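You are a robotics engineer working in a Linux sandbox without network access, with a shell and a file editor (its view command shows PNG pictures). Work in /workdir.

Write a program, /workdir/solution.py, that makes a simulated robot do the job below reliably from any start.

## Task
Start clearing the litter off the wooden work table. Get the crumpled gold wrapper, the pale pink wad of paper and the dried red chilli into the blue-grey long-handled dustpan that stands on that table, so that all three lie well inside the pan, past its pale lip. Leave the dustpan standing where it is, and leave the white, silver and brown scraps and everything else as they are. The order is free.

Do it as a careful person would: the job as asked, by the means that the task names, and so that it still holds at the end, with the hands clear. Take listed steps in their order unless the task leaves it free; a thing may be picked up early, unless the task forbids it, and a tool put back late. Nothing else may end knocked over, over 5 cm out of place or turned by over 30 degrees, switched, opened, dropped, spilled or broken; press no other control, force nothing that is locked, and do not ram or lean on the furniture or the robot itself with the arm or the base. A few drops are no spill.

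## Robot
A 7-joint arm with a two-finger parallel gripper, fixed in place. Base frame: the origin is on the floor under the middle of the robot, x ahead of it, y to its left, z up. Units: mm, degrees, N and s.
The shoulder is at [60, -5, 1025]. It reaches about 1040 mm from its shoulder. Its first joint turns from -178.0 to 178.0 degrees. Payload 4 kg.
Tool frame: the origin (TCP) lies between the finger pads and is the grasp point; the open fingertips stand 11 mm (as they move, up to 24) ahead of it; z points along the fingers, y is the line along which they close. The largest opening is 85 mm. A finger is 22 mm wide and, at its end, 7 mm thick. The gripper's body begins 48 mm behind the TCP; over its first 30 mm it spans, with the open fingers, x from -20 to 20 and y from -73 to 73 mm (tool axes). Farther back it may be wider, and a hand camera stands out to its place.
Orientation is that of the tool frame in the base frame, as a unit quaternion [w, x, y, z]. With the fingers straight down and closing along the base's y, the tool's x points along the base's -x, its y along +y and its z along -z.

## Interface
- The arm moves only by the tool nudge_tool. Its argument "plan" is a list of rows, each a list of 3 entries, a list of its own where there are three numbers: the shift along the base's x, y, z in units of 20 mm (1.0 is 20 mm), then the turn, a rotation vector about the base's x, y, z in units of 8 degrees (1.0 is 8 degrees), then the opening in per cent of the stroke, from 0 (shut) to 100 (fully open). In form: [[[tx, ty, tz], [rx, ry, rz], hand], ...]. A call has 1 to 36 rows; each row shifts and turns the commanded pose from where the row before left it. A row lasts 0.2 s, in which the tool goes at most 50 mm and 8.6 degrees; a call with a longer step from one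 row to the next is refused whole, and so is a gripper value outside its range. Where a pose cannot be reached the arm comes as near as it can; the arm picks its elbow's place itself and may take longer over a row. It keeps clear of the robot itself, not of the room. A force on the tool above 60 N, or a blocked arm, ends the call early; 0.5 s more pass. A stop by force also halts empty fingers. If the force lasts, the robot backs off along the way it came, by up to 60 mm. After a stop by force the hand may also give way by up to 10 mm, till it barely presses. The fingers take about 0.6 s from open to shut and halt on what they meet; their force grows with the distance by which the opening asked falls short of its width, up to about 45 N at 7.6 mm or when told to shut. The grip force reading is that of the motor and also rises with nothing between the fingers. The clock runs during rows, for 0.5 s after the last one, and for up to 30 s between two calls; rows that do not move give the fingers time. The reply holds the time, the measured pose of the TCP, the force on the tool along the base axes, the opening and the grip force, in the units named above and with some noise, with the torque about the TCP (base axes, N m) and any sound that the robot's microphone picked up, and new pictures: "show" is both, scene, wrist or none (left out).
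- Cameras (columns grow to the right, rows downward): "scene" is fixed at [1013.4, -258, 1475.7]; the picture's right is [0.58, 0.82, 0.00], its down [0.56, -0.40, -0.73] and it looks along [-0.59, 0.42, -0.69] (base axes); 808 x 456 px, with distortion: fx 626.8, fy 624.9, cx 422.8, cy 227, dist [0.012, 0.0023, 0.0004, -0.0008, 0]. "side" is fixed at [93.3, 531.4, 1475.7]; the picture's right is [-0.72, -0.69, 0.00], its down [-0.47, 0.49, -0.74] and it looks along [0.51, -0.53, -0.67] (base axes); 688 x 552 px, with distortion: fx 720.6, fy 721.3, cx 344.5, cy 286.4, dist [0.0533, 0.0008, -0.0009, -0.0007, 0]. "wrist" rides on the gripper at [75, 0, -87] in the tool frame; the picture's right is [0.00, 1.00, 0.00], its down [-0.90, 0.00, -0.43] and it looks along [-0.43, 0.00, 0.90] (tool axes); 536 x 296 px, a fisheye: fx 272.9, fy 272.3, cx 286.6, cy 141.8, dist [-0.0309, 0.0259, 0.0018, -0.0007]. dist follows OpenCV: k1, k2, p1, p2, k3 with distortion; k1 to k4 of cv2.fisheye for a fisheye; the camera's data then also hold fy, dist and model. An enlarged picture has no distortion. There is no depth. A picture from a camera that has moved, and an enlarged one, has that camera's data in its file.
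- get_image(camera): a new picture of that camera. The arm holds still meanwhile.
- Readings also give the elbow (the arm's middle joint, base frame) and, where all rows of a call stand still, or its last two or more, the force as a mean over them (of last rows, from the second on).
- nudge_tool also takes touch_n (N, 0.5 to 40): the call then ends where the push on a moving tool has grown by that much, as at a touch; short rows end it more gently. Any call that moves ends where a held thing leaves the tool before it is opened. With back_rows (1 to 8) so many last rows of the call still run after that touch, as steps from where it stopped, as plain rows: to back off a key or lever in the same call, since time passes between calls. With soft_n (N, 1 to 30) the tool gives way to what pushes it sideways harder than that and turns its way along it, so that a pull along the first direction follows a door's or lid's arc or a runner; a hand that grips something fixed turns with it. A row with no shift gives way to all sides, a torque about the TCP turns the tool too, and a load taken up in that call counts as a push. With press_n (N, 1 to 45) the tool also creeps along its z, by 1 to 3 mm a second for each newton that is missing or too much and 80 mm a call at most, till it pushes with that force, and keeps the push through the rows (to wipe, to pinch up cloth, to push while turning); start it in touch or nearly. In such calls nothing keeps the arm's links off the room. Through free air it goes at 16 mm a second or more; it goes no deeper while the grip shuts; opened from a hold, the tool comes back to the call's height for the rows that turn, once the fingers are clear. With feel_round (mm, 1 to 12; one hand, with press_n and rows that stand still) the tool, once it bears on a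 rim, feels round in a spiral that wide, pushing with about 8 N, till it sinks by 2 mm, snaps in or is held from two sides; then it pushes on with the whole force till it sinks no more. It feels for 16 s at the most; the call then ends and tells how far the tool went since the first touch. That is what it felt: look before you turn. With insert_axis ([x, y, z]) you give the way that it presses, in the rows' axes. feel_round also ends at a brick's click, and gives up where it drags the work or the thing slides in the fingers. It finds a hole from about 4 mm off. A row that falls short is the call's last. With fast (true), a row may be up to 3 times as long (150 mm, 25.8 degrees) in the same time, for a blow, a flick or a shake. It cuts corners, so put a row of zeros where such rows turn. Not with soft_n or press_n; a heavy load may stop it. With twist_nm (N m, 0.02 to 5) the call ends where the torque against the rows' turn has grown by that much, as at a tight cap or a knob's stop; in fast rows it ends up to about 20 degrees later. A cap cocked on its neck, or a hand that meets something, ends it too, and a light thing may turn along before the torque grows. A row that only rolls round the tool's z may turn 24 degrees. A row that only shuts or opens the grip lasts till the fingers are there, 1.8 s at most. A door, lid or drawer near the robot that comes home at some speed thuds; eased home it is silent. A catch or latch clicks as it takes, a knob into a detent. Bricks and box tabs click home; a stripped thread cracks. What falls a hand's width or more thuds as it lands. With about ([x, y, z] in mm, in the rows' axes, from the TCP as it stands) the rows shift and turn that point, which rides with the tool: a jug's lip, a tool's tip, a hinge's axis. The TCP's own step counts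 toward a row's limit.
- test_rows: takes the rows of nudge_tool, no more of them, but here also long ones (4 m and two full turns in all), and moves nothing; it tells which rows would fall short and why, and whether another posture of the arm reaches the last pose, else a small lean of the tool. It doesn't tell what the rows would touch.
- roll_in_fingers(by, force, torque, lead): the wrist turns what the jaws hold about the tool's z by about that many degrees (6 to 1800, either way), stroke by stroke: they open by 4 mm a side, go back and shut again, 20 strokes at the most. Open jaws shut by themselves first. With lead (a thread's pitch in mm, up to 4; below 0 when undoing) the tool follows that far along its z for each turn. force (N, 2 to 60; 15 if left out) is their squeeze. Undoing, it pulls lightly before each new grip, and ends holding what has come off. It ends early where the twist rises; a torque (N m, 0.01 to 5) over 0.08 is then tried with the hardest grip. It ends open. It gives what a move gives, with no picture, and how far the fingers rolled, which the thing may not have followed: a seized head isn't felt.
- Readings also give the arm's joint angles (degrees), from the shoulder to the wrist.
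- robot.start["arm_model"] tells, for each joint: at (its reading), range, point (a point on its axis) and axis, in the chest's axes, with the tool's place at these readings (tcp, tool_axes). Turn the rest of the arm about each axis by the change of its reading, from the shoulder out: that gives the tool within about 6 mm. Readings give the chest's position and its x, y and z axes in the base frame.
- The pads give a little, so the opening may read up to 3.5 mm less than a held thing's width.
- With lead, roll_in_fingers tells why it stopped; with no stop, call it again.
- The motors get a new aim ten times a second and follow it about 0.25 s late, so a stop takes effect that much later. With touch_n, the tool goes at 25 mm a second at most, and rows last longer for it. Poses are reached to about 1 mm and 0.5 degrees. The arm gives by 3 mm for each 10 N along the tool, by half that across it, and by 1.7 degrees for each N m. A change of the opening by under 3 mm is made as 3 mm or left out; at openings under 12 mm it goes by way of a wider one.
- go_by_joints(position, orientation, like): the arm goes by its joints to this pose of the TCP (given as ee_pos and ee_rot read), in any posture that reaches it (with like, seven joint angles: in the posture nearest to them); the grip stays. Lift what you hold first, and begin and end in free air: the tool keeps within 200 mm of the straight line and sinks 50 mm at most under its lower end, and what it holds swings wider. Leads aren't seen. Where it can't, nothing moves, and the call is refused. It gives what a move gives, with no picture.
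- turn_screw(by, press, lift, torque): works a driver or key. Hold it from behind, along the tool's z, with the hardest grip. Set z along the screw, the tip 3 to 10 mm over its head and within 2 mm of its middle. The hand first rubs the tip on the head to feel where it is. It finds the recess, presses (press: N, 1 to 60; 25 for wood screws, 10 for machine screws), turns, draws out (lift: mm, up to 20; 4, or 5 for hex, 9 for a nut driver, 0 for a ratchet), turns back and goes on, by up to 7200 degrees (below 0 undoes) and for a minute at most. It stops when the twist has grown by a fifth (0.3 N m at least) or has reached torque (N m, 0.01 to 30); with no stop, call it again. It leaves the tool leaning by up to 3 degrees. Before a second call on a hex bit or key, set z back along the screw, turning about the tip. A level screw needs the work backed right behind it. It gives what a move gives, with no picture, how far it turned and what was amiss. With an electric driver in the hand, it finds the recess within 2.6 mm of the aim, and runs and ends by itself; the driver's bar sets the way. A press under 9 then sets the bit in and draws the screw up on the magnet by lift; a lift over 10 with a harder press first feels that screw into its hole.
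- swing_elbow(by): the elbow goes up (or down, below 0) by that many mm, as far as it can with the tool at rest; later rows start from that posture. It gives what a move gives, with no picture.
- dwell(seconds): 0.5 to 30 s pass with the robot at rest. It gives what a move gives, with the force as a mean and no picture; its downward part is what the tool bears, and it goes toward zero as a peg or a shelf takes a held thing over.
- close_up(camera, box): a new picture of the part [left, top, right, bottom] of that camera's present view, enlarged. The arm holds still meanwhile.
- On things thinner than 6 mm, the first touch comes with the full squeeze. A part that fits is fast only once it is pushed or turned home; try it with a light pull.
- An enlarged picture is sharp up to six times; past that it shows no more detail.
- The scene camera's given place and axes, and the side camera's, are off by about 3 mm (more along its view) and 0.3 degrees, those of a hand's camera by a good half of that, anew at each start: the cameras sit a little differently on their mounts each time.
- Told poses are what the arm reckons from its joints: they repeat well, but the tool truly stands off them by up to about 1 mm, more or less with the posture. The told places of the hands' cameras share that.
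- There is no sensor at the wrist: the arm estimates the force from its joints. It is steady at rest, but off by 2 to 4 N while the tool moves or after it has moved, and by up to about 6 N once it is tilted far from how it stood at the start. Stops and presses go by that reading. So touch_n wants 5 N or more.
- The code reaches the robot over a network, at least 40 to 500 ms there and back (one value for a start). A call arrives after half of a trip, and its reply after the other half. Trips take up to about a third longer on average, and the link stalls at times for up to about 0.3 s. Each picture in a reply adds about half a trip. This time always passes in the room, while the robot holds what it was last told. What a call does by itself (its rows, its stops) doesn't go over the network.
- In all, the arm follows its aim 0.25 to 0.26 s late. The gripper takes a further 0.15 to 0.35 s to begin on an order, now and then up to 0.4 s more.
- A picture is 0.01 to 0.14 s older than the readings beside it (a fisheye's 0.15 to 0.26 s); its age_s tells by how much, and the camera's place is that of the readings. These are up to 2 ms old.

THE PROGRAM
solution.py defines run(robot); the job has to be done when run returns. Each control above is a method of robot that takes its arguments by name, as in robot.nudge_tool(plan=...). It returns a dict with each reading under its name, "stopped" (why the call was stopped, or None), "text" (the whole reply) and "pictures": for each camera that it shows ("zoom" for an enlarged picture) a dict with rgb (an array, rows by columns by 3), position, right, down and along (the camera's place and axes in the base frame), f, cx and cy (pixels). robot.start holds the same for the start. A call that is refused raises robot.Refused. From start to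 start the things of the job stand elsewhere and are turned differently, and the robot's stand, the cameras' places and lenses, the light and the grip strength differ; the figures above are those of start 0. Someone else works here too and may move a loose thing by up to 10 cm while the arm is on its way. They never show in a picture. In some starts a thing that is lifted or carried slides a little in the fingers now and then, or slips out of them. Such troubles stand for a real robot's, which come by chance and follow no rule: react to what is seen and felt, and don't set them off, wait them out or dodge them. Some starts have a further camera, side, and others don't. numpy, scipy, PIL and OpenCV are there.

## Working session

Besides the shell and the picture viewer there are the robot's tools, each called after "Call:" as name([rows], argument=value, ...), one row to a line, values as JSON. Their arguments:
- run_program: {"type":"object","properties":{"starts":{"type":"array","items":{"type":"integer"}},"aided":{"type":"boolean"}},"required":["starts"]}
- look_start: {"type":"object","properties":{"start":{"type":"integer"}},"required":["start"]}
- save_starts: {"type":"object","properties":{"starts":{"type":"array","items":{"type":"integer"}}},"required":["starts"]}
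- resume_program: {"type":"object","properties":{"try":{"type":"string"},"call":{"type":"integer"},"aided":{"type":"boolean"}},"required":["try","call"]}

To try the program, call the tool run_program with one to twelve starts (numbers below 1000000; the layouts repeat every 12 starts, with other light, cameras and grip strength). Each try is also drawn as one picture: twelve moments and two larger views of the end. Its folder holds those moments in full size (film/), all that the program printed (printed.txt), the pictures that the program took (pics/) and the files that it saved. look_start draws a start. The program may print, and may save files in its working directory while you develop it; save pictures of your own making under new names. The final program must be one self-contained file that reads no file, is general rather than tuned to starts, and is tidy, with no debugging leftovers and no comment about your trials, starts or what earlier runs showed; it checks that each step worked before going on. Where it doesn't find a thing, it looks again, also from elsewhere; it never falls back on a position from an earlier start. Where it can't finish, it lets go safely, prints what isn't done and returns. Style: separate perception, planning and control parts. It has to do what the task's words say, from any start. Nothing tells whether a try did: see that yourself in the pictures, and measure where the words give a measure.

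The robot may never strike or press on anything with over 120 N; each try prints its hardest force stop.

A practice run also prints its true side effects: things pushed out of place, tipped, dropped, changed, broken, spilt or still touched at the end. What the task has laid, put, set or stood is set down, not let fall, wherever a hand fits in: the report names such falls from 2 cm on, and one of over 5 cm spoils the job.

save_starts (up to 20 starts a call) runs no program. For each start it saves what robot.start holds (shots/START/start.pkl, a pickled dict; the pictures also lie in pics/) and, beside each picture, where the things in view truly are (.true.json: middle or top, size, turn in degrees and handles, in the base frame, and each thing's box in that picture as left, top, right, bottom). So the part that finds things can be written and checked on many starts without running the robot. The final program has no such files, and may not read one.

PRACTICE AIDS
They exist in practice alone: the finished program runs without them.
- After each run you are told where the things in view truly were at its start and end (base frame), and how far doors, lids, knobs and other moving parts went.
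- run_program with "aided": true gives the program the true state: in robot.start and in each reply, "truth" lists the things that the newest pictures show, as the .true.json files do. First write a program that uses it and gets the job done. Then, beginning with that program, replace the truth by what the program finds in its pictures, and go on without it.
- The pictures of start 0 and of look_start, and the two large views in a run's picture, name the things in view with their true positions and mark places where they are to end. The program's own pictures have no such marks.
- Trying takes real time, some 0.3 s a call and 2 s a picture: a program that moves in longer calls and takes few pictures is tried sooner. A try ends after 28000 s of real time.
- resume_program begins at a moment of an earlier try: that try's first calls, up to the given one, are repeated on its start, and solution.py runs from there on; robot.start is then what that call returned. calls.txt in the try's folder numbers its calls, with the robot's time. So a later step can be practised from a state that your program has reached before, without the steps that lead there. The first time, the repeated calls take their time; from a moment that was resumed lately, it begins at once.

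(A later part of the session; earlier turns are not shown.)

```bash
cd /workdir; cat src/c_planning.py src/d_control.py src/e_dbg.py
```

```text
# ======================================================================================
# Planning
# ======================================================================================

HOVER = 75          # the hand looks at a piece from this far back along the fingers
APPROACH = 40       # the last straight stretch into the pan
RELEASE = 18        # the fingers open by this much to let go
CARRY_HEIGHT = 42   # just clears the scraps on the table
TALL = 330          # big and unknown things are taken to be this tall
LEANS = np.array([lean for lean in grid(np.arange(-30, 31, 5), np.arange(-30, 31, 5)) if norm(lean) < 33])
GRASP_LEANS = grid(np.arange(-30, 31, 5), [-20, -14, -9, -5, -2, 0, 2, 5, 9, 14, 20])   # along the tool's x and y


def ramp(value, free, scale, limit=np.inf):
    """A cost that is 0 up to free, 1 at free + scale, and infinite past the limit."""
    return np.where(value > limit, np.inf, (excess(value, free) / scale) ** 2)


class World:
    """What the arm has to keep clear of: the pan's walls and handle, and wherever tall things may be."""

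    def __init__(self, arm, pan, table_map):
        self.arm, self.pan, self.area = arm, pan, table_map.area
        self.handle = pan.handle()
        self.within_table = self.area.depth(table_map.top(pan))
        self.to_tall = -self.area.depth(table_map.tall_things(pan, arm.shoulder))
        rim = pan.rim()
        self.walls = []
        for top in pan.table + np.arange(25, 130, 12):
            mask = np.zeros(self.within_table.shape, np.uint8)
            for ball in rim[rim[:, 2] + rim[:, 3] > top - 12]:
                row, column = self.area.index(ball)
                cv2.circle(mask, (int(column), int(row)), int(round(ball[3] / self.area.cell)), 1, -1)
            self.walls.append((top, self.area.distance(mask > 0)))

    def lift(self, balls, margin, layers):
        """How far each set of balls must rise to clear these layers of obstacles by the margin."""
        index, reach = self.area.index(balls), balls[..., 3] + margin
        needed = np.zeros(balls.shape[:-2])
        for top, distance in layers:
            overlap = reach ** 2 - excess(distance[index]) ** 2
            rise = np.where(overlap > 0, top + np.sqrt(excess(overlap)) - balls[..., 2], 0)
            needed = np.maximum(needed, rise.max(-1))
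        return needed

    def tall_gap(self, balls):
        above = balls[..., 2] - balls[..., 3] > self.pan.table + TALL
        return np.where(above, np.inf, self.to_tall[self.area.index(balls)] - balls[..., 3]).min(-1)

    def handle_gap(self, balls):
        x, y, radius = (np.interp(balls[..., 2], self.handle[:, 2], self.handle[:, i]) for i in (0, 1, 3))
        return (np.hypot(balls[..., 0] - x, balls[..., 1] - y) - radius - balls[..., 3]).min(-1)

    def arm_cost(self, poses, headroom=0):
        """How awkward the poses are for the arm's links, which may have to rise by the headroom."""
        wrists = wrist_of(poses)
        elbows = self.arm.upright_elbow(wrists)
        span = norm(wrists - self.arm.shoulder)
        stretch = np.maximum(span, norm(wrists + UP * headroom - self.arm.shoulder))
        outward = np.sum((elbows - self.arm.shoulder)[..., :2] * direction(self.arm.facing(poses)), -1)
        gap = self.handle_gap(self.arm.link_balls(elbows, wrists))
        return (ramp(stretch, 690, 18, 724) + ramp(-span, -300, 25, -258) + ramp(-outward, -90, 30, -35)
                + ramp(-gap, -55, 14, -20))

    def hand_cost(self, poses, body):
        """How awkward the poses are for the last joint, and how near the hand comes to things."""
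        balls = from_tool(poses, body)
        near_walls = sum(weight * (self.lift(balls, margin, self.walls) > 0)
                         for margin, weight in ((24, 0.7), (16, 2), (10, 6), (5, 1000)))
        return (ramp(abs(poses[..., 3] - self.arm.facing(poses)), 100, 30, 152)
                + ramp(-self.handle_gap(balls), -40, 12, -12) + np.where(near_walls < 1000, near_walls, np.inf)
                + ramp(-self.tall_gap(balls), -10, 8, 50))


def turn_cost(poses, state):
    return abs(poses[..., 3] - state.pose[3]) / 200


def best_first(poses, costs, count):
    """The cheapest feasible poses, skipping any that is much like a cheaper one."""
    chosen = []
    for i in np.argsort(costs)[:400]:
        if np.isfinite(costs[i]) and len(chosen) < count and all(
                norm((poses[i] - poses[j]) * (1, 1, 1, 0.7, 3, 3)) > 25 for j in chosen):
            chosen.append(i)
    return chosen


# ----- grasps -----

@dataclass(frozen=True)
class Grasp:
    pose: np.ndarray
    opening: float      # of the fingers on the way down
    cost: float


def closing_fingertips(opening, kind):
    """All the places that the fingertips pass while they shut on a piece."""
    return np.concatenate([fingertips(width) for width in np.linspace(kind.grip_width, opening, 3)])


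def plan_grasps(world, state, sighting, neighbours):
    """Ways to take a piece with both fingertips down at the table, the best first."""
    kind, ground = sighting.kind, world.pan.ground(sighting.centre)
    facing = bearing(sighting.centre - world.arm.shoulder)
    others = cKDTree(neighbours[:, :2]) if neighbours is not None and len(neighbours) else None
    options = []
    for turn in np.arange(-180, 180, 10):
        askew = abs(wrap(2 * turn)) / 2
        heading = facing + wrap(sighting.axis + kind.grip_angle + 90 + turn - facing)
        sides = direction([heading, heading + 90])
        along, across = sides @ (sighting.cells - sighting.centre[:2]).T
        between = abs(along) < 16
        low, high = np.percentile(across[between] if between.any() else across, [0.5, 99.5])
        width = max(high - low, kind.grip_width)
        leans = GRASP_LEANS @ sides
        poses = join(sighting.centre + join(sides[1] * (low + high) / 2, 0), heading, leans)
        sinking = (lowest(from_tool(poses, fingertips(kind.grip_width))) - ground) / np.cos(np.radians(norm(leans)))
        poses = backed_off(poses, -sinking[:, None])
        uneven = width * abs(np.sin(np.radians(GRASP_LEANS[:, 1])))
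        shared = (world.arm_cost(poses, HOVER) + turn_cost(poses, state) + ramp(norm(leans), 0, 10)
                  + ramp(uneven, 0, 1.5) + width / 10 + ramp(width, 68, 4) + min(ramp(askew, 0, kind.leeway), 40))
        for slack, narrowness in ((30, 0), (16, 1.5)):
            opening = min(width + slack, STROKE)
            tips = from_tool(poses, closing_fingertips(opening, kind))
            placed = backed_off(poses, excess(ground - lowest(tips))[:, None])
            off_table = -world.within_table[world.area.index(tips)].min(-1)
            costs = (shared + narrowness + world.hand_cost(placed, hand_balls(opening))
                     + np.minimum(ramp(off_table, -5, 12), 4))
            if others is not None:
                costs += ramp(-others.query(tips[..., :2])[0].min(-1), -14, 5)
            options += [Grasp(pose, opening, cost) for pose, cost in zip(placed, costs)]
    chosen = best_first(np.array([g.pose for g in options]), np.array([g.cost for g in options]), 4)
    return [options[i] for i in chosen]


# ----- places in the pan -----

def plan_drops(world, state, load, width, lying, to_come):
    """Poses that set the load down deep in the pan, beside what lies there, with room for what is to come."""
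    pan = world.pan
    spots = pan.to_base(grid(np.arange(-72, 73, 12), np.arange(-48, 49, 12), [pan.FLOOR + 20]))
    leaning = join(spots[:, None], 0, LEANS[None])
    arm_costs = world.arm_cost(leaning, 70) + ramp(norm(LEANS), 0, 14)
    easiest = np.argsort(arm_costs, 1)[:, :5]
    rows = np.arange(len(spots))[:, None]
    poses, costs = leaning[rows, easiest].reshape(-1, 6), arm_costs[rows, easiest].ravel()
    poses, costs = poses[np.isfinite(costs)], costs[np.isfinite(costs)]
    turns = np.arange(-150, 151, 15)
    facing = bearing(np.array([pan.x, pan.y]) - world.arm.shoulder[:2])
    poses = (poses[:, None] + np.multiply.outer(facing + turns, [0, 0, 0, 1, 0, 0])).reshape(-1, 6)
    costs = np.repeat(costs, len(turns))

    floor = pan.table + pan.FLOOR
    poses = raised(poses, floor - lowest(from_tool(poses, np.r_[load, fingertips(width)])))
    piece = from_tool(poses, load)
    fall = (piece[..., 2] - piece[..., 3]).mean(-1) - floor
    costs = costs + ramp(-pan.depth_inside(piece), -32, 10, -10) + ramp(fall, 2, 5) + turn_cost(poses, state)
    opened = hand_balls(min(width + RELEASE, STROKE))
    if len(lying):
        low_parts = np.r_[load, opened[opened[:, 2] > -15]]
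        costs += np.minimum(ramp(-ball_gaps(from_tool(poses, low_parts), lying).min(-1), -14, 5), 30)
    keep = np.argsort(costs)[:2500]
    poses, costs, piece = poses[keep], costs[keep], piece[keep]
    body = np.r_[load, opened]
    costs += np.maximum(world.hand_cost(poses, body), world.hand_cost(backed_off(poses, APPROACH), body))

    keep = np.argsort(costs)[:400]
    poses, costs, piece = poses[keep], costs[keep], piece[keep]
    spot_costs = np.minimum(arm_costs.min(1), 30) + ramp(-pan.depth_inside(join(spots[:, None], 28)), -32, 10)
    costs += [room_cost(spots, spot_costs, np.r_[lying, balls], to_come) for balls in piece]
    return poses[best_first(poses, costs, 6)]


def room_cost(spots, spot_costs, lying, count):
    """The cost of the best spots that are left for so many more pieces."""
    if count == 0:
        return 0.0
    costs = spot_costs + ramp(-ball_gaps(join(spots, 28), lying), -14, 6)
    if count == 1:
        return costs.min()
    return (costs[:, None] + costs + ramp(-norm(spots[:, None] - spots), -70, 6)).min()


# ----- places to look from -----

def plan_looks(world, state, mount, points, heights):
    """Poses at these heights over the table from which the hand's camera sees the points, the best first."""
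    steps = np.arange(-360, 361, 60)
    offsets = grid(steps, steps, heights, np.arange(-135, 136, 30))
    places = offsets + (*points.mean(0)[:2], world.pan.table, 0)
    places[:, 3] += bearing(places - join(world.arm.shoulder, 0))
    leans = np.r_[[[0, 0]], 18 * direction(np.arange(0, 360, 60))]
    poses = join(places[:, None], leans[None]).reshape(-1, 6)
    eyes = from_tool(poses, join(mount["position"][None], 0))[:, 0, :3]
    rays = points.mean(0) - eyes
    costs = (world.arm_cost(poses) + ramp(np.degrees(np.arccos(-rays[:, 2] / norm(rays))), 10, 15, 55)
             + ramp(norm(poses[:, 4:]), 0, 25) + 2 * turn_cost(poses, state)
             + norm(poses[:, :3] - state.pose[:3]) / 300)
    poses, costs, eyes = (values[np.isfinite(costs)] for values in (poses, costs, eyes))
    body = hand_balls(STROKE)
    balls = np.concatenate([from_tool(poses, body), world.arm.link_balls(
        world.arm.upright_elbow(wrist_of(poses)), wrist_of(poses))], 1)
    in_tool = (points - poses[:, None, :3]) @ tool_axes(poses)
    seen = project(mount, in_tool)[2] & ~hidden(mount["position"], in_tool, body + (0, 0, 0, 3))
    costs += (world.hand_cost(poses, body) + ramp(-world.handle_gap(balls), -90, 20)
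              + ramp(-world.tall_gap(balls), -30, 20, -10) + 40 * (1 - seen.mean(1)))
    keep = np.argsort(costs)[:60]
    screens = np.r_[world.pan.walls(), world.handle]
    costs = costs[keep] + [20 * hidden(eye, points, screens).mean() for eye in eyes[keep]]
    return poses[keep][best_first(poses[keep], costs, 5)]


def search_places(world, state):
    """Places that cover the free part of the table within reach, in an order that starts near the hand."""
    places = join(grid(np.arange(-200, 1000, 250), np.arange(-875, 900, 250)), world.pan.table)
    index = world.area.index(places)
    places = places[(world.within_table[index] > -100) & (world.to_tall[index] > -60)
                    & (norm(places - world.arm.shoulder) < 900)]
    return places[np.argsort(norm(places - state.pose[:3]))]


# ----- routes -----

def spread(corners, count):
    """So many evenly spaced points along a line of corners, and its length."""
    stations = np.r_[0, np.cumsum(norm(np.diff(corners, axis=0)) + 1e-6)]
    wanted = np.linspace(0, stations[-1], count)
    return np.stack([np.interp(wanted, stations, column) for column in corners.T], -1), stations[-1]


def sweep(start, goal, vias, pace, count):
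    """Poses along a level line through the via points; a pace under 1 turns the hand early."""
    places, length = spread(np.array([start[:2], *vias, goal[:2]]), count)
    share = np.linspace(0, 1, count)[:, None]
    turned = np.clip(share / pace if pace < 1 else 1 - (1 - share) * pace, 0, 1)
    return join(places, start[2] + share * (goal[2] - start[2]), start[3:] + turned * (goal[3:] - start[3:])), length


def clear_of_obstacles(world, paths, lengths, body, height):
    """The paths, raised no more than is needed to pass over the scraps, the walls and tall things."""
    balls = from_tool(paths, body)
    over_table = excess(world.pan.table + height - lowest(balls))
    # A path may come as near to tall things as its ends are.
    slack = excess(20 - world.tall_gap(balls[0, [0, -1]]).min())
    lifts = np.maximum(over_table, world.lift(balls, 14, [*world.walls, (world.pan.table + TALL, world.to_tall + slack)]))
    stations = np.linspace(0, 1, paths.shape[1]) * np.asarray(lengths)[:, None]
    apart = excess(abs(stations[:, :, None] - stations[:, None, :]), 12)
    heights = ((paths[..., 2] + lifts)[:, None, :] - apart).max(-1)
    return raised(paths, np.where(lifts.max(1, keepdims=True) > 0, heights - paths[..., 2], 0))


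def is_safe(world, state, path, body):
    """Follows the path with the arm's model: no joint comes to its end and no link near the handle."""
    arm = world.arm
    joints, elbows = arm.track(state.joints, path)
    room = np.minimum(joints - arm.limits[:, 0], arm.limits[:, 1] - joints)
    gaps = world.handle_gap(np.concatenate([from_tool(path, body), arm.link_balls(elbows, wrist_of(path))], 1))
    missed = norm(arm.forward(joints[-1])[0] - path[-1, :3])
    return bool(np.all(room >= np.minimum(room[0] - 1, 3)) and gaps.min() >= min(gaps[0] - 2, 14) and missed < 3)


def densified(corners, step=12):
    """The path with poses at most a step apart, a degree counting as 3 mm."""
    legs = [np.linspace(a, b, int(norm((b - a) * (1, 1, 1, 3, 3, 3)) / step) + 2)[1:]
            for a, b in zip(corners, corners[1:])]
    return np.concatenate([corners[:1], *legs])


def plan_route(world, state, goal, opening, load=(), onward=None):
    """A path to the goal that goes round the handle and over the rest; a load stays low over the table.

    With onward, the straight move from the goal on to that pose must be possible too.
    """
    body = np.array([*hand_balls(max(opening, state.opening)), *hand_balls(min(opening, state.opening))[:4], *load])
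    height = CARRY_HEIGHT if len(load) else CARRY_HEIGHT + 15
    ring = np.concatenate([world.handle[0, :2] + radius * direction(world.pan.yaw + np.arange(0, 360, 30))
                           for radius in (200, 310)])
    out = norm(ring - world.arm.shoulder[:2])
< truncated lines 281-388 >
...(self.arm.facing(self.state.pose))
            twist = float(np.clip(self.state.joints[6], -60, 60))
            pose = np.r_[self.state.pose[:3] + join(-inward * direction(facing), rise), facing + twist, 0, 0]
            x, y, z, w = Rotation.from_matrix(tool_axes(pose)).as_quat()
            try:
                reply = self.robot.go_by_joints(position=pose[:3].tolist(), orientation=[w, x, y, z],
                                                like=[facing, 20, 0, 90, 0, 70, twist])
            except self.robot.Refused:
                continue
            self.state = State.read(reply, self.arm)


class Job:
    """Finds each piece, takes it, sets it down in the pan, and checks the pan at the end."""

    def __init__(self, robot):
        self.driver = Driver(robot)
        self.arm = self.driver.arm
        self.views = {name: self.driver.view(name, robot.start) for name in robot.start["pictures"]}
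        self.table_map = TableMap()
        self.pan = None
        self.in_pan = {}        # the balls of each piece that lies well inside it
        self.confirmed = set()  # the pieces that were seen there since the hand last took hold of anything
        self.doubted = []       # kinds and places at which a close look showed nothing
        self.attempts = dict.fromkeys(LITTER, 0)
        self.table_doubt = 14   # a touch farther than this above the table is a touch on something else

    @property
    def world(self):
        return World(self.arm, self.pan, self.table_map)

    def run(self):
        self.find_pan()
        self.driver.unfold()
        self.inspect_pan()
        while self.next_piece():
            for kind in iter(self.next_piece, None):
                self.attempts[kind] += 1
                try:
                    self.pick_and_place(kind)
                except Setback as setback:
                    print(f"{kind.name}: {setback}")
                    dbg("SETBACK", kind.name, setback, self.driver.state.pose.round())
                    self.let_go()
            self.inspect_pan()

    def next_piece(self):
        left = [kind for kind in LITTER if kind not in self.in_pan and self.attempts[kind] < ATTEMPTS]
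        return min(left, key=self.attempts.get, default=None)

    # ----- looking -----

    def look(self, camera):
        view = self.views[camera] = self.driver.view(camera)
        if self.pan:
            self.table_map.add(view, self.pan)
        return view

    def find_pan(self):
        """Finds the pan and the table's height, looking from other places if need be."""
        start = self.driver.state.pose
        facing = self.arm.facing(start)
        for swing, twist in ((None, None), (0, 90), (-35, 0), (35, -90), (70, 0), (-70, 0)):
            if swing is not None:
                self.driver.unfold()
                place = self.arm.shoulder[:2] + 360 * direction(facing + swing)
                self.driver.follow([np.r_[place, start[2] + 40, facing + swing + twist, 0, 0]])
                for camera in self.views:
                    self.look(camera)
            self.pan = find_pan([self.views[name] for name in (*self.driver.fixed_cameras, "wrist")])
            if self.pan:
                for view in self.views.values():
                    self.table_map.add(view, self.pan)
                return
        raise Setback("the dustpan wasn't found")

    def look_over(self, points, heights):
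        """Takes a picture of these points with the hand's camera."""
        world = self.world
        self.travel(world, plan_looks(world, self.driver.state, self.driver.mount, points, heights), STROKE)
        return self.look("wrist")

    def inspect_pan(self):
        """Measures the pan's place from close by, and sees which pieces lie well inside it."""
        floor = np.r_[grid(np.arange(-90, 91, 30), np.arange(-75, 76, 30), [10]), grid([-150, 0, 150], [-145, -110], [0])]
        try:
            view = self.look_over(self.pan.to_base(floor), (170, 240, TALL + 40))
        except Setback as setback:
            print(f"looking into the dustpan: {setback}")
            view = self.look("wrist")
        pan, match = fit_pan(view, self.pan, free_height=not any(self.attempts.values()))
        if match > PAN_MATCH or (match > 0.55 and pan.distance_to(self.pan) < 35):
            self.pan = pan
        dbg("pan", np.round([pan.x, pan.y, pan.table, pan.yaw], 1), round(match, 2))
        self.in_pan = {kind: self.in_pan[kind] for kind in self.confirmed}
        for kind in LITTER:
            for sighting in find_litter(view, kind, self.pan, Patch(self.pan.x, self.pan.y, 170, 1.5))[:1]:
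                dbg("inpan", kind.name, self.pan.local(sighting.centre).round(), round(sighting.quality, 2), round(self.pan.depth_inside(sighting.balls)))
                if sighting.quality > 0.4:
                    self.confirm(sighting)

    def confirm(self, sighting):
        """Notes a piece that the hand's camera shows well inside the pan. Tells whether it does."""
        inside = self.pan.depth_inside(sighting.balls) > WELL_INSIDE
        if inside:
            self.in_pan[sighting.kind] = sighting.balls
            self.confirmed.add(sighting.kind)
        return inside

    def track_pan(self):
        """Checks with a fixed camera that the pan still stands where it did. Tells whether it has moved."""
        for camera in self.driver.fixed_cameras:
            view = self.look(camera)
            pan, match = fit_pan(view, self.pan)
            if 0 < match < 0.65:
                pan = find_pan([view], self.pan.table)
            if pan is None or match == 0:
                continue
            moved = pan.distance_to(self.pan) > 30
            dbg("track", camera, np.round([pan.x, pan.y, pan.table, pan.yaw], 1), round(match, 2), round(pan.distance_to(self.pan)), moved)
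            if moved:
                self.in_pan = {kind: pan.to_base(join(self.pan.local(balls), balls[:, 2:] - (self.pan.table, 0)))
                               for kind, balls in self.in_pan.items()}
                self.pan = pan
            return moved
        return False

    def candidates(self, kind, views):
        """Sightings on the table and within reach, as pairs of merit and sighting, the best first."""
        world = self.world
        found = [sighting for view in views for sighting in find_litter(view, kind, self.pan, workspace(2.5))
                 if world.within_table[world.area.index(sighting.centre)] > -30
                 and norm(sighting.centre - self.arm.shoulder) < 960]

        def merit(sighting):
            support = sum(other.quality for other in found if norm(other.centre - sighting.centre) < 30)
            doubts = sum(k is kind and norm(place - sighting.centre) < 30 for k, place in self.doubted)
            doubts += world.to_tall[world.area.index(sighting.centre)] < 0
            return (0.7 * sighting.quality + 0.3 * support) * 0.5 ** doubts

        return sorted(((merit(sighting), sighting) for sighting in found), key=lambda pair: -pair[0])

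    def locate(self, kind):
        """Finds a piece with the cameras as they stand, else by going over the table high up."""
        self.track_pan()
        found = self.candidates(kind, [self.views[name] for name in self.driver.fixed_cameras[:1]])
        if found and found[0][0] > 0.7:
            return found[0][1]
        found = self.candidates(kind, [self.look(name) for name in self.views])
        for place in search_places(self.world, self.driver.state):
            if found and found[0][0] > 0.45:
                break
            try:
                self.look_over(place + grid([-130, 0, 130], [-130, 0, 130], [0]), [TALL + 40])
            except Setback:
                continue
            views = [self.views["wrist"], *(self.look(name) for name in self.driver.fixed_cameras)]
            found = sorted(found + self.candidates(kind, views), key=lambda pair: -pair[0])
        if not found or found[0][0] < 0.2:
            self.attempts[kind] += 3
            raise Setback("it is nowhere to be seen")
        return found[0][1]

    # ----- moving -----

    def travel(self, world, goals, opening, load=(), back=0):
        """Goes to the first of these poses that has a safe route, stopping so far back. Gives its index."""
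        for i, goal in enumerate(goals):
            path = plan_route(world, self.driver.state, backed_off(goal, back), opening, load, goal)
            if path is not None:
                dbg("travel", i, np.round(goal), "maxz", path[:, 2].max().round())
                if len(load):
                    self.driver.follow(path, step=20)
                else:
                    self.driver.follow(path, opening=opening)
                return i
        raise Setback("there is no safe way there")

    def pick_and_place(self, kind):
        sighting, neighbours = self.close_in(self.locate(kind))
        if not self.confirm(sighting):
            grasp = self.hover(sighting, neighbours)
            self.confirmed.clear()
            self.in_pan[kind] = self.place(self.pick(sighting, grasp))

    def hover(self, sighting, neighbours=None):
        """Goes to where a grasp of the piece begins, and gives that grasp."""
        world = self.world
        grasps = plan_grasps(world, self.driver.state, sighting, neighbours)
        if not grasps:
            self.look_over(sighting.centre + grid([-130, 0, 130], [-130, 0, 130], [0]), [TALL + 40])
            raise Setback("there is no room for the hand")
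        opening = max(grasp.opening for grasp in grasps)
        return grasps[self.travel(world, [grasp.pose for grasp in grasps], opening, back=HOVER)]

    def close_in(self, sighting):
        """Looks at a piece from just above until two looks agree. Gives it and what lies round it."""
        kind, neighbours = sighting.kind, None
        for look in range(5):
            grasp = self.hover(sighting, neighbours)
            view = self.look("wrist")
            found = find_litter(view, kind, self.pan, Patch(*sighting.centre[:2], 180, 1.2))
            if not found:
                self.doubted.append((kind, sighting.centre))
                raise Setback("it isn't where it was seen")
            shift = norm(found[0].centre - sighting.centre)
            sighting, neighbours = found[0], find_neighbours(view, found[0], self.pan)
            dbg("look", kind.name, sighting.centre.round(1), round(sighting.axis), round(sighting.quality, 2), "shift", round(shift, 1), "op", round(grasp.opening), "cost", round(grasp.cost, 1), len(neighbours))
            if look and shift < 9:
                return sighting, neighbours
        raise Setback("the looks at it don't agree")

    def pick(self, sighting, grasp):
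        """Feels for the table beside the piece, shuts the fingers just above it, and gives the load."""
        driver = self.driver
        if abs(driver.opening - grasp.opening) > 3:
            driver.grip(grasp.opening)
        ground = self.pan.ground(sighting.centre)
        touched = driver.feel_for(grasp.pose, 22)
        felt = lowest(from_tool(driver.state.pose, fingertips(driver.state.opening)))
        dbg("felt", felt, touched, driver.state.pose.round(1))
        if not touched or felt > ground + self.table_doubt:
            self.table_doubt += 2
            raise Setback("the fingers didn't come down on the table beside it")
        tips = from_tool(driver.state.pose, closing_fingertips(driver.state.opening, sighting.kind))
        driver.back_off(felt - lowest(tips) + 0.8)
        driver.grip(0)
        dbg("grip", driver.state.opening, driver.state.pose.round(1))
        if not driver.holding:
            raise Setback("the fingers shut on nothing")
        self.pan = replace(self.pan, table=self.pan.table + felt - ground)
        self.table_doubt = 5
        return to_tool(driver.state.pose, sighting.balls + (0, 0, felt - ground, 0))

    def place(self, load):
        """Carries the load into the pan, lowers it till it touches and lets go. Gives where it lies."""
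        driver = self.driver
        driver.follow([raised(driver.state.pose, CARRY_HEIGHT)], step=12)
        self.look("wrist")  # DBG
        self.track_pan()
        for _ in range(3):
            if not driver.holding:
                raise Setback("it slipped out of the fingers")
            world, width = self.world, driver.state.opening
            lying = np.reshape([ball for balls in self.in_pan.values() for ball in balls], (-1, 4))
            drops = plan_drops(world, driver.state, load, width, lying, len(LITTER) - len(self.in_pan) - 1)
            drop = drops[self.travel(world, drops, width, load, back=APPROACH)]
            self.look("wrist")  # DBG
            if self.track_pan() or not driver.holding:
                continue
            driver.feel_for(drop, 10)
            dbg("drop", self.pan.local(drop).round(), (driver.state.pose - drop).round(1), driver.state.opening, driver.state.joints)
            if driver.holding and driver.state.pose[2] < drop[2] + 20:
                balls = from_tool(driver.state.pose, load)
                self.release()
                return balls
            driver.back_off(norm(backed_off(drop, APPROACH)[:3] - driver.state.pose[:3]))
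        raise Setback("it couldn't be set down in the pan")

    def release(self):
        """Opens the fingers a little without pressing them on the ground, and draws them back."""
        driver = self.driver
        opening = min(driver.state.opening + RELEASE, STROKE)
        shut, opened = (lowest(from_tool(driver.state.pose, fingertips(w))) for w in (driver.state.opening, opening))
        driver.back_off(excess(shut - opened) + 1)
        driver.grip(opening)
        driver.back_off(APPROACH)

    def let_go(self):
        """Sets down whatever the hand holds, right where it is, and lifts the hand off the table."""
        driver = self.driver
        try:
            height = lowest(from_tool(driver.state.pose, fingertips(driver.state.opening))) - self.pan.table
            if driver.holding:
                driver.feel_for(backed_off(driver.state.pose, -height), 10)
                self.release()
            elif height < CARRY_HEIGHT:
                driver.grip(max(driver.opening, 30))
                driver.back_off(CARRY_HEIGHT + 15 - height)
        except Setback as setback:
            print(f"while letting go: {setback}")


def run(robot):
    job = Job(robot)
    try:
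        job.run()
    except (Setback, robot.Refused) as trouble:
        print(f"Stopped: {trouble}")
        if job.pan:
            job.let_go()
    missing = [kind.name for kind in LITTER if kind not in job.confirmed]
    if missing:
        print("Not seen well inside the dustpan: " + ", ".join(missing))
    else:
        print("All three pieces lie well inside the dustpan.")


def dbg(*a):
    np.set_printoptions(suppress=True, linewidth=200)
    with open("dbg.txt", "a") as f:
        print(*a, file=f)
```

```bash
cd /workdir; sed -n 55,85p src/b_perception.py; echo -------; sed -n 275,304p src/c_planning.py; echo ------; sed -n 1,95p src/d_control.py
```

```text
    """The pixels at which a camera sees these points, and whether they fall within its picture."""
    offset = points - camera["position"]
    x, y, z = offset @ camera["right"], offset @ camera["down"], offset @ camera["along"]
    k = camera["dist"]
    if camera["model"] == "fisheye":
        radius = np.hypot(x, y) + 1e-9
        angle = np.minimum(np.arctan2(radius, z), 1.5)
        scale = angle * np.polyval([k[3], k[2], k[1], k[0], 1], angle ** 2) / radius
        x, y, ahead = x * scale, y * scale, angle < 1.05
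    else:
        x, y = x / np.maximum(z, 1), y / np.maximum(z, 1)
        square = x * x + y * y
        scale = np.polyval([k[4], k[1], k[0], 1], np.minimum(square, 2))
        x, y, ahead = (x * scale + 2 * k[2] * x * y + k[3] * (square + 2 * x * x),
                       y * scale + 2 * k[3] * x * y + k[2] * (square + 2 * y * y), (z > 1) & (square < 2))
    column, row = camera["f"] * x + camera["cx"], camera["fy"] * y + camera["cy"]
    height, width = camera["rgb"].shape[:2]
    return column, row, ahead & (column > 1) & (column < width - 2) & (row > 1) & (row < height - 2)


def hidden(eye, points, balls):
    """Whether any of the balls stands in the line of sight from the eye to each point."""
    rays = (points - eye).astype(np.float32)
    lengths = norm(rays)
    rays /= lengths[..., None]
    covered = np.zeros(lengths.shape, bool)
    for ball in balls:
        offset = (ball[:3] - eye).astype(np.float32)
        square = float(offset @ offset - ball[3] ** 2)
        if square > 0:
            along = rays @ offset
-------
    """
    body = np.array([*hand_balls(max(opening, state.opening)), *hand_balls(min(opening, state.opening))[:4], *load])
    height = CARRY_HEIGHT if len(load) else CARRY_HEIGHT + 15
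    ring = np.concatenate([world.handle[0, :2] + radius * direction(world.pan.yaw + np.arange(0, 360, 30))
                           for radius in (200, 310)])
    out = norm(ring - world.arm.shoulder[:2])
    ring = ring[(out > 300) & (out < 800) & (world.within_table[world.area.index(ring)] > 30)]
    tiers = ([()], [(), *zip(ring)], list(permutations(ring, 2)))
    for tier, good_enough in zip(tiers, (1.0, 25.0, np.inf)):
        ways = [(vias, pace) for vias in tier for pace in (1, 0.5, 2)]
        if not ways:
            continue
        paths, lengths = (np.array(v) for v in zip(*(sweep(state.pose, goal, *way, 28) for way in ways)))
        lifted = clear_of_obstacles(world, paths, lengths, body, height)
        balls = from_tool(lifted, body)
        awkward = np.minimum(world.arm_cost(lifted) + ramp(-world.handle_gap(balls), -50, 12), 60)
        too_high = (excess(lowest(balls), world.pan.table + height + 8) / 400 if len(load)
                    else excess(lifted[..., 2] - paths[..., 2], height) / 15000)
        costs = (excess(awkward.max(1) - awkward[:, [0, -1]].max(1)) + too_high.mean(1) * lengths
                 + (lengths - norm(goal[:2] - state.pose[:2])) / 150 + [0.1 * (pace != 1) for _, pace in ways])
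        for i in np.argsort(costs)[:6]:
            if costs[i] < good_enough:
                path, length = sweep(state.pose, goal, *ways[i], 90)
                path = clear_of_obstacles(world, path[None], [length], body, height)[0]
                path = np.array([state.pose, *path, goal])
                if is_safe(world, state, densified(path if onward is None else np.r_[path, [onward]]), body):
                    return path
    return None


------
# ======================================================================================
# Control
# ======================================================================================

TOUCH = 7           # N; the push that counts as a touch
EMPTY = 4           # shut fingers that are closer than this hold nothing
WELL_INSIDE = 3     # a piece counts as in the pan when all of it lies this far within the floor
ATTEMPTS = 7        # for each piece


class Setback(Exception):
    """A step didn't work; the job looks again and makes a new attempt."""


class Driver:
    """Moves the arm and takes the pictures."""

    def __init__(self, robot):
        self.robot = robot
        self.arm = Arm(robot.start)
        self.state = State.read(robot.start, self.arm)
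        self.opening = self.state.opening
        self.fixed_cameras = [name for name in robot.start["pictures"] if name != "wrist"]
        wrist, axes = robot.start["pictures"]["wrist"], tool_axes(self.state.pose)
        self.mount = dict(wrist, position=(wrist["position"] - self.state.pose[:3]) @ axes,
                          **{name: wrist[name] @ axes for name in ("right", "down", "along")})

    def view(self, camera, reply=None):
        reply = reply or self.robot.get_image(camera=camera)
        return View(reply["pictures"][camera], self.state.balls(self.arm))

    def send(self, poses, **options):
        """Goes through these poses, a row to each. Tells why the arm stopped early, if it did."""
        for first in range(0, len(poses), 36):
            chunk = np.array([self.state.pose, *poses[first:first + 36]])
            turns = Rotation.from_matrix(tool_axes(chunk))
            turns = (turns[1:] * turns[:-1].inv()).as_rotvec(degrees=True)
            hand = float(np.clip(100 * self.opening / STROKE, 0, 100))
            rows = [[(shift / 20).tolist(), (turn / 8).tolist(), hand]
                    for shift, turn in zip(np.diff(chunk[:, :3], axis=0), turns)]
            reply = self.robot.nudge_tool(plan=rows, **options)
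            self.state = State.read(reply, self.arm)
            if reply["stopped"]:
                return reply["stopped"]
        return None

    def follow(self, path, step=30, opening=None):
        """Follows a path with a gentle start and stop, at up to so many mm to a row."""
        self.opening = self.opening if opening is None else opening
        path = np.array([self.state.pose, *path])
        change = np.diff(path, axis=0)
        rows = np.maximum(norm(change[:, :3]) / step, (abs(change[:, 3]) + norm(change[:, 4:])) / 7.0)
        stations = np.r_[0, np.cumsum(rows + 1e-9)]
        count = int(np.ceil(stations[-1])) + 2
        speeds = np.minimum(1, (np.minimum(np.arange(count), np.arange(count)[::-1]) + 1) / 3)
        wanted = np.cumsum(speeds) / speeds.sum() * stations[-1]
        poses = np.stack([np.interp(wanted, stations, column) for column in path.T], -1)
        stopped = self.send([*poses, poses[-1]])
        if stopped or norm(self.state.pose[:3] - path[-1, :3]) > 8:
            raise Setback(f"the arm didn't get there: {stopped or 'it fell short'}")

    def feel_for(self, pose, beyond):
        """Goes on along the fingers to the pose and beyond, slowly at the end. Tells whether it touched."""
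        distance = norm(pose[:3] - self.state.pose[:3])
        backs = np.r_[np.arange(distance - 5, 9, -5), np.arange(min(8, distance), -beyond, -1.6)]
        return self.send([backed_off(pose, back) for back in backs], touch_n=TOUCH) is not None

    def grip(self, opening):
        self.opening = opening
        self.send([self.state.pose] * 2)

    def back_off(self, distance):
        self.follow([backed_off(self.state.pose, distance)], step=18)

    @property
    def holding(self):
        return self.opening == 0 and self.state.opening > EMPTY

    def unfold(self):
        """Turns the shoulder the right way round, where the arm stands with it bent over backwards."""
        for rise, inward in ((20, 0), (60, 60), (0, 100)):
            if self.state.joints[1] > 0 and abs(self.state.joints[2]) < 100:
                return
            facing = float(self.arm.facing(self.state.pose))
            twist = float(np.clip(self.state.joints[6], -60, 60))
            pose = np.r_[self.state.pose[:3] + join(-inward * direction(facing), rise), facing + twist, 0, 0]
            x, y, z, w = Rotation.from_matrix(tool_axes(pose)).as_quat()
            try:
                reply = self.robot.go_by_joints(position=pose[:3].tolist(), orientation=[w, x, y, z],
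                                                like=[facing, 20, 0, 90, 0, 70, twist])
            except self.robot.Refused:
                continue
            self.state = State.read(reply, self.arm)
```

```bash
cd /workdir; ls runs | tail -15; cat runs/015_start32/dbg.txt; ls runs/015_start32 runs/015_start32/pics; cat dev/rp.py dev/m.py
```

```text
013_start9
014_start23
014_start35
015_start24
015_start26
015_start27
015_start28
015_start29
015_start30
015_start31
015_start32
015_start33
015_start34
015_start37
015_start47
travel 0 [ 523.  230. 1145.  101.    9.  -16.] maxz 1145.0
pan [606.5 360.4 783.3 314.3] 0.78
inpan dried red chilli [   1. -205.] 0.86 -149
track scene [600.3 352.8 783.3 314.8] 0.83 11 False
travel 0 [457. 207. 807. 105.   0.   0.] maxz 1145.0
look dried red chilli [460.6 211.  789.3] 104 1.0 shift 4.5 op 44 cost 1.5 28
travel 0 [460. 211. 807. 104.   0.   0.] maxz 882.0
look dried red chilli [460.7 211.3 789.3] 103 0.98 shift 0.3 op 43 cost 1.3 28
travel 0 [460. 211. 807. 103.   0.   0.] maxz 883.0
felt 779.9921657976315 True [460.  211.1 802.  103.5  -0.1   0.1]
grip 13.9 [459.8 211.1 804.6 103.5  -0.1   0.1]
track scene [597.5 356.1 780.  315.1] 0.94 12 False
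travel 0 [606. 343. 808. 108.   0.   0.] maxz 848.0
track scene [599.1 355.1 780.  315.1] 0.82 11 False
drop [ 12. -12.] [ 1.3  0.2 -0.3 -0.  -0.2  0.5] 13.9 [ 23.9  60.7 -21.7  54.5  20.8  68.1  65.4]
track scene [599.2 355.2 780.  315.1] 0.82 11 False
travel 0 [209. 397. 798.  72.   0.   0.] maxz 873.0
look gold wrapper [215.1 405.2 792. ] 53 0.99 shift 10.5 op 85 cost 6.5 131
travel 0 [217. 408. 798. 147.   0.   0.] maxz 873.0
look gold wrapper [211.6 408.6 792. ] 49 0.99 shift 4.9 op 85 cost 6.4 24
travel 0 [214. 411. 798. 143.   0.   0.] maxz 874.0
felt 780.0808363307355 True [213.9 410.7 790.8 143.   -0.2  -0.2]
grip 57.5 [213.8 410.8 799.7 143.   -0.1  -0.2]
track scene [597.4 356.2 780.1 314.9] 0.94 12 False
travel 0 [539. 378. 803. 153.   0.   0.] maxz 843.0
track scene [599.  354.7 780.1 315.1] 0.88 12 False
drop [-60. -36.] [ 0.3  0.5 -0.1  0.2  0.2 -0.1] 57.5 [ 23.   58.9 -34.2  65.7  32.1  64.4  96. ]
track scene [599.9 353.9 780.1 315.4] 0.87 12 False
travel 0 [609. -74. 804. -17.   0.   0.] maxz 879.0
look pink wad [610.  -74.4 793.1] 167 0.98 shift 1.3 op 55 cost 3.3 61
travel 0 [609. -76. 804. -23.   0.   0.] maxz 879.0
look pink wad [610.3 -74.9 793.1] 170 0.98 shift 0.6 op 64 cost 3.8 48
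travel 0 [611. -76. 805. -30.   4.  -3.] maxz 879.0
felt 780.4147393947725 True [610.7 -76.2 799.7 -30.6   3.9  -2.4]
grip 0.0 [610.6 -76.8 804.7 -30.2   4.2  -2.4]
SETBACK pink wad the fingers shut on nothing [611. -77. 805. -30.   4.  -2.]
track scene [597.7 356.  780.1 315. ] 0.93 12 False
travel 0 [ 550. -125. 1150.  -29.  -18.    0.] maxz 1150.0
travel 0 [ 620. -185. 1150.  -63.   -9.   16.] maxz 1150.0
travel 0 [ 550.   65. 1150.  -97.    0.    0.] maxz 1150.0
travel 0 [ 680.   65. 1150.  -69.  -18.    0.] maxz 1150.0
travel 0 [ 680. -135. 1150.    3.  -18.    0.] maxz 1150.0
travel 0 [ 420.  185. 1150.  -18.    0.    0.] maxz 1150.0
travel 0 [ 490.  435. 1150.   60.  -18.    0.] maxz 1150.0
travel 0 [ 680.  135. 1150.   -3.  -18.    0.] maxz 1151.0
travel 0 [ 360.  315. 1150.    1.    0.    0.] maxz 1150.0
travel 0 [ 110.  435. 1150.    8.    0.    0.] maxz 1150.0
travel 0 [ 240.  505. 1150.   -5.  -18.    0.] maxz 1150.0
travel 0 [ 446.  494. 1150.   67.   -9.  -16.] maxz 1150.0
SETBACK pink wad there is no room for the hand [ 446.  495. 1150.   67.   -9.  -15.]
track scene [597.8 355.7 780.1 315.2] 0.93 12 False
travel 0 [ 490.  435. 1150.   60.  -18.    0.] maxz 1150.0
travel 0 [ 300.  435. 1150.   76.    0.    0.] maxz 1150.0
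travel 0 [ 300.  565. 1150.   82.   -9.  -16.] maxz 1150.0
travel 0 [ 680.  135. 1150.   -3.  -18.    0.] maxz 1150.0
travel 0 [ 610.  125. 1150.   -2.  -18.    0.] maxz 1150.0
travel 0 [ 503.  436. 1150.   90.   -9.  -16.] maxz 1151.0
SETBACK pink wad there is no room for the hand [ 503.  436. 1150.   90.   -9.  -16.]
track scene [598.  356.1 780.1 315.3] 0.93 12 False
travel 0 [ 490.  435. 1150.   90.   -9.  -16.] maxz 1150.0
travel 0 [ 360.  435. 1150.  100.    0.    0.] maxz 1150.0
travel 0 [ 300.  565. 1150.   82.   -9.  -16.] maxz 1151.0
travel 0 [ 680.  135. 1150.   -3.  -18.    0.] maxz 1150.0
travel 0 [ 610.  125. 1150.   -2.  -18.    0.] maxz 1150.0
travel 0 [ 420.  185. 1150.  -18.    0.    0.] maxz 1150.0
travel 0 [ 500.  245. 1150.   74.    0.    0.] maxz 1151.0
travel 0 [  50.  435. 1150.   76.    0.    0.] maxz 1150.0
travel 0 [ 490.  -65. 1150.   96.    0.    0.] maxz 1150.0
travel 0 [ 680.  -65. 1150.   69.  -18.    0.] maxz 1150.0
travel 0 [ 680. -135. 1150.    3.  -18.    0.] maxz 1150.0
travel 0 [ 506.  431. 1150.   89.   -9.  -16.] maxz 1150.0
SETBACK pink wad there is no room for the hand [ 506.  431. 1151.   89.   -9.  -16.]
track scene [597.5 356.  780.1 315.2] 0.93 13 False
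travel 0 [ 490.  435. 1150.   90.   -9.  -16.] maxz 1151.0
travel 0 [ 360.  435. 1150.  100.    0.    0.] maxz 1151.0
travel 0 [ 300.  565. 1150.   82.   -9.  -16.] maxz 1150.0
travel 0 [ 680.  135. 1150.   -3.  -18.    0.] maxz 1150.0
travel 0 [ 610.  125. 1150.   -2.  -18.    0.] maxz 1150.0
travel 0 [ 420.  185. 1150.  -18.    0.    0.] maxz 1151.0
travel 0 [ 500.  245. 1150.   74.    0.    0.] maxz 1150.0
travel 0 [  50.  435. 1150.   76.    0.    0.] maxz 1150.0
travel 0 [ 490.  -65. 1150.   96.    0.    0.] maxz 1150.0
travel 0 [ 680.  -65. 1150.   69.  -18.    0.] maxz 1150.0
travel 0 [ 680. -135. 1150.    3.  -18.    0.] maxz 1150.0
travel 0 [ 561.  258. 1150.   12.  -18.    0.] maxz 1150.0
SETBACK pink wad there is no room for the hand [ 560.  258. 1150.   12.  -18.   -0.]
track scene [600.2 354.7 780.1 314.8] 0.71 10 False
travel 0 [ 490.  435. 1150.   60.  -18.    0.] maxz 1150.0
travel 0 [ 507.  434. 1150.   89.   -9.  -16.] maxz 1150.0
SETBACK pink wad there is no room for the hand [ 507.  433. 1151.   89.   -9.  -15.]
track scene [597.8 355.8 780.1 315. ] 0.94 12 False
travel 0 [ 490.  435. 1150.   90.   -9.  -16.] maxz 1151.0
travel 0 [ 360.  435. 1150.  100.    0.    0.] maxz 1150.0
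travel 0 [ 300.  565. 1150.   82.   -9.  -16.] maxz 1150.0
travel 0 [ 680.  135. 1150.   -3.  -18.    0.] maxz 1150.0
travel 0 [ 610.  125. 1150.   -2.  -18.    0.] maxz 1150.0
travel 0 [ 420.  185. 1150.  -18.    0.    0.] maxz 1150.0
travel 0 [ 500.  245. 1150.   74.    0.    0.] maxz 1150.0
travel 0 [ 506.  434. 1150.   89.   -9.  -16.] maxz 1150.0
SETBACK pink wad there is no room for the hand [ 506.  434. 1150.   90.   -9.  -16.]
travel 0 [ 535.  409. 1150.   86.   -9.  -16.] maxz 1150.0
pan [606.1 358.4 780.1 314.8] 0.84
inpan dried red chilli [ 17. -10.] 0.76 29
inpan gold wrapper [-57. -31.] 0.99 30
runs/015_start32:
calls.txt
dbg.txt
film
film.png
pics
printed.txt
solution.py

runs/015_start32/pics:
000_scene.json
000_scene.png
000_side.json
000_side.png
000_wrist.json
000_wrist.png
003_wrist.json
003_wrist.png
004_scene.json
004_scene.png
006_wrist.json
006_wrist.png
009_wrist.json
009_wrist.png
017_wrist.json
017_wrist.png
018_scene.json
018_scene.png
020_wrist.json
020_wrist.png
021_scene.json
021_scene.png
027_scene.json
027_scene.png
030_wrist.json
030_wrist.png
032_wrist.json
032_wrist.png
041_wrist.json
041_wrist.png
042_scene.json
042_scene.png
045_wrist.json
045_wrist.png
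046_scene.json
046_scene.png
052_scene.json
052_scene.png
055_wrist.json
055_wrist.png
057_wrist.json
057_wrist.png
067_scene.json
067_scene.png
068_scene.json
068_scene.png
069_wrist.json
069_wrist.png
070_side.json
070_side.png
072_wrist.json
072_wrist.png
073_scene.json
073_scene.png
074_side.json
074_side.png
076_wrist.json
076_wrist.png
077_scene.json
077_scene.png
078_side.json
078_side.png
080_wrist.json
080_wrist.png
081_scene.json
081_scene.png
082_side.json
082_side.png
084_wrist.json
084_wrist.png
085_scene.json
085_scene.png
086_side.json
086_side.png
088_wrist.json
088_wrist.png
089_scene.json
089_scene.png
090_side.json
090_side.png
092_wrist.json
092_wrist.png
093_scene.json
093_scene.png
094_side.json
094_side.png
096_wrist.json
096_wrist.png
097_scene.json
097_scene.png
098_side.json
098_side.png
100_wrist.json
100_wrist.png
101_scene.json
101_scene.png
102_side.json
102_side.png
104_wrist.json
104_wrist.png
105_scene.json
105_scene.png
106_side.json
106_side.png
108_wrist.json
108_wrist.png
109_scene.json
109_scene.png
110_side.json
110_side.png
112_wrist.json
112_wrist.png
113_scene.json
113_scene.png
114_side.json
114_side.png
116_wrist.json
116_wrist.png
117_scene.json
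117_scene.png
118_scene.json
118_scene.png
119_wrist.json
119_wrist.png
120_side.json
120_side.png
122_wrist.json
122_wrist.png
123_scene.json
123_scene.png
124_side.json
124_side.png
126_wrist.json
126_wrist.png
127_scene.json
127_scene.png
128_side.json
128_side.png
130_wrist.json
130_wrist.png
131_scene.json
131_scene.png
132_side.json
132_side.png
134_wrist.json
134_wrist.png
135_scene.json
135_scene.png
136_side.json
136_side.png
138_wrist.json
138_wrist.png
139_scene.json
139_scene.png
140_side.json
140_side.png
142_wrist.json
142_wrist.png
143_scene.json
143_scene.png
144_scene.json
144_scene.png
145_wrist.json
145_wrist.png
146_side.json
146_side.png
148_wrist.json
148_wrist.png
149_scene.json
149_scene.png
150_side.json
150_side.png
152_wrist.json
152_wrist.png
153_scene.json
153_scene.png
154_side.json
154_side.png
156_wrist.json
156_wrist.png
157_scene.json
157_scene.png
158_side.json
158_side.png
160_wrist.json
160_wrist.png
161_scene.json
161_scene.png
162_side.json
162_side.png
164_wrist.json
164_wrist.png
165_scene.json
165_scene.png
166_side.json
166_side.png
168_wrist.json
168_wrist.png
169_scene.json
169_scene.png
170_side.json
170_side.png
172_wrist.json
172_wrist.png
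173_scene.json
173_scene.png
174_side.json
174_side.png
176_wrist.json
176_wrist.png
177_scene.json
177_scene.png
178_side.json
178_side.png
180_wrist.json
180_wrist.png
181_scene.json
181_scene.png
182_side.json
182_side.png
184_wrist.json
184_wrist.png
185_scene.json
185_scene.png
186_side.json
186_side.png
188_wrist.json
188_wrist.png
189_scene.json
189_scene.png
190_side.json
190_side.png
192_wrist.json
192_wrist.png
193_scene.json
193_scene.png
194_scene.json
194_scene.png
195_wrist.json
195_wrist.png
196_side.json
196_side.png
198_wrist.json
198_wrist.png
199_scene.json
199_scene.png
200_side.json
200_side.png
202_wrist.json
202_wrist.png
203_scene.json
203_scene.png
204_side.json
204_side.png
206_wrist.json
206_wrist.png
207_scene.json
207_scene.png
208_side.json
208_side.png
210_wrist.json
210_wrist.png
211_scene.json
211_scene.png
212_side.json
212_side.png
214_wrist.json
214_wrist.png
215_scene.json
215_scene.png
216_side.json
216_side.png
218_wrist.json
218_wrist.png
219_scene.json
219_scene.png
220_side.json
220_side.png
222_wrist.json
222_wrist.png
223_scene.json
223_scene.png
224_side.json
224_side.png
226_wrist.json
226_wrist.png
227_scene.json
227_scene.png
228_side.json
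228_side.png
230_wrist.json
230_wrist.png
231_scene.json
231_scene.png
232_side.json
232_side.png
234_wrist.json
234_wrist.png
235_scene.json
235_scene.png
236_side.json
236_side.png
238_wrist.json
238_wrist.png
239_scene.json
239_scene.png
240_side.json
240_side.png
242_wrist.json
242_wrist.png
243_scene.json
243_scene.png
244_scene.json
244_scene.png
245_wrist.json
245_wrist.png
246_side.json
246_side.png
248_wrist.json
248_wrist.png
249_scene.json
249_scene.png
250_side.json
250_side.png
252_wrist.json
252_wrist.png
253_scene.json
253_scene.png
254_scene.json
254_scene.png
255_wrist.json
255_wrist.png
256_side.json
256_side.png
258_wrist.json
258_wrist.png
259_scene.json
259_scene.png
260_side.json
260_side.png
262_wrist.json
262_wrist.png
263_scene.json
263_scene.png
264_side.json
264_side.png
266_wrist.json
266_wrist.png
267_scene.json
267_scene.png
268_side.json
268_side.png
270_wrist.json
270_wrist.png
271_scene.json
271_scene.png
272_side.json
272_side.png
274_wrist.json
274_wrist.png
275_scene.json
275_scene.png
276_side.json
276_side.png
278_wrist.json
278_wrist.png
279_scene.json
279_scene.png
280_side.json
280_side.png
282_wrist.json
282_wrist.png
283_scene.json
283_scene.png
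284_side.json
284_side.png
286_wrist.json
286_wrist.png
288_wrist.json
288_wrist.png
import json, cv2, numpy as np, sys
sys.path.insert(0,'/workdir'); sys.path.insert(0,'/workdir/dev')
import solution as S
def pic(path):
    j=json.load(open(path[:-4]+'.json'))
    p={k:(np.array(v,float) if isinstance(v,list) else v) for k,v in j.items()}
    p['rgb']=cv2.imread(path)[...,::-1].copy()
    return p
def false_colour(c):
    u=np.clip((c[...,0]+0.45)/0.6,0,1); v=np.clip((c[...,1]+0.15)/0.8,0,1); b=np.clip((c[...,2]+2)/3,0,1)
    return [cv2.applyColorMap((x*255).astype(np.uint8),cv2.COLORMAP_TURBO) for x in (u,v)]+[cv2.cvtColor((b*255).astype(np.uint8),cv2.COLOR_GRAY2BGR)]
import pickle, glob
_d=pickle.load(open('/workdir/shots/0/start.pkl','rb')); _arm=S.Arm(_d); _st=S.State.read(_d,_arm); _w=_d['pictures']['wrist']; _ax=S.tool_axes(_st.pose)
_C=np.stack([_w[n]@_ax for n in('right','down','along')],1); _P=(_w['position']-_st.pose[:3])@_ax
def wrist_view(path,opening=70):
    p=pic(path); R=np.stack([p[n] for n in('right','down','along')],1)@_C.T; tcp=p['position']-R@_P
    b=np.r_[S.hand_balls(opening),S.hand_balls(85)]
    v=S.View(p,S.join(tcp+b[:,:3]@R.T,b[:,3:])); v.tcp=tcp; v.R=R
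    return v
def tile(ims,cols,out='/tmp/a.png'):
    while len(ims)%cols: ims.append(ims[0]*0)
    cv2.imwrite(out,np.vstack([np.hstack(ims[i:i+cols]) for i in range(0,len(ims),cols)]))
import sys, cv2, numpy as np
# usage: m.py out cols scale files...
out, cols, scale = sys.argv[1], int(sys.argv[2]), float(sys.argv[3])
ims=[]
for f in sys.argv[4:]:
    im=cv2.imread(f); im=cv2.resize(im,None,fx=scale,fy=scale,interpolation=cv2.INTER_CUBIC)
    cv2.putText(im,'/'.join(f.split('/')[-3::2]),(4,14),0,0.45,(0,255,255),1); ims.append(im)
H=max(i.shape[0] for i in ims); W=max(i.shape[1] for i in ims)
rows=(len(ims)+cols-1)//cols
M=np.zeros((H*rows,W*cols,3),np.uint8)
for k,i in enumerate(ims):
    M[k//cols*H:k//cols*H+i.shape[0],k%cols*W:k%cols*W+i.shape[1]]=i
cv2.imwrite(out,M)
```

```bash
cd /workdir; P=runs/015_start32/pics; python3 dev/m.py /tmp/a.png 2 1.5 $P/055_wrist.png $P/057_wrist.png $P/069_wrist.png $P/067_scene.png; sed -n 55,70p runs/015_start32/calls.txt | cut -c1-300
```

```text
55 110.3 s get_image
56 115.4 s nudge_tool
57 115.5 s get_image
58 115.7 s get_image
59 116.0 s get_image
60 120.3 s nudge_tool
61 120.4 s get_image
62 120.7 s get_image
63 121.0 s get_image
64 125.6 s nudge_tool
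65 125.8 s get_image
66 126.0 s get_image
67 126.3 s get_image
68 130.3 s nudge_tool
69 130.5 s get_image
70 130.7 s get_image
```

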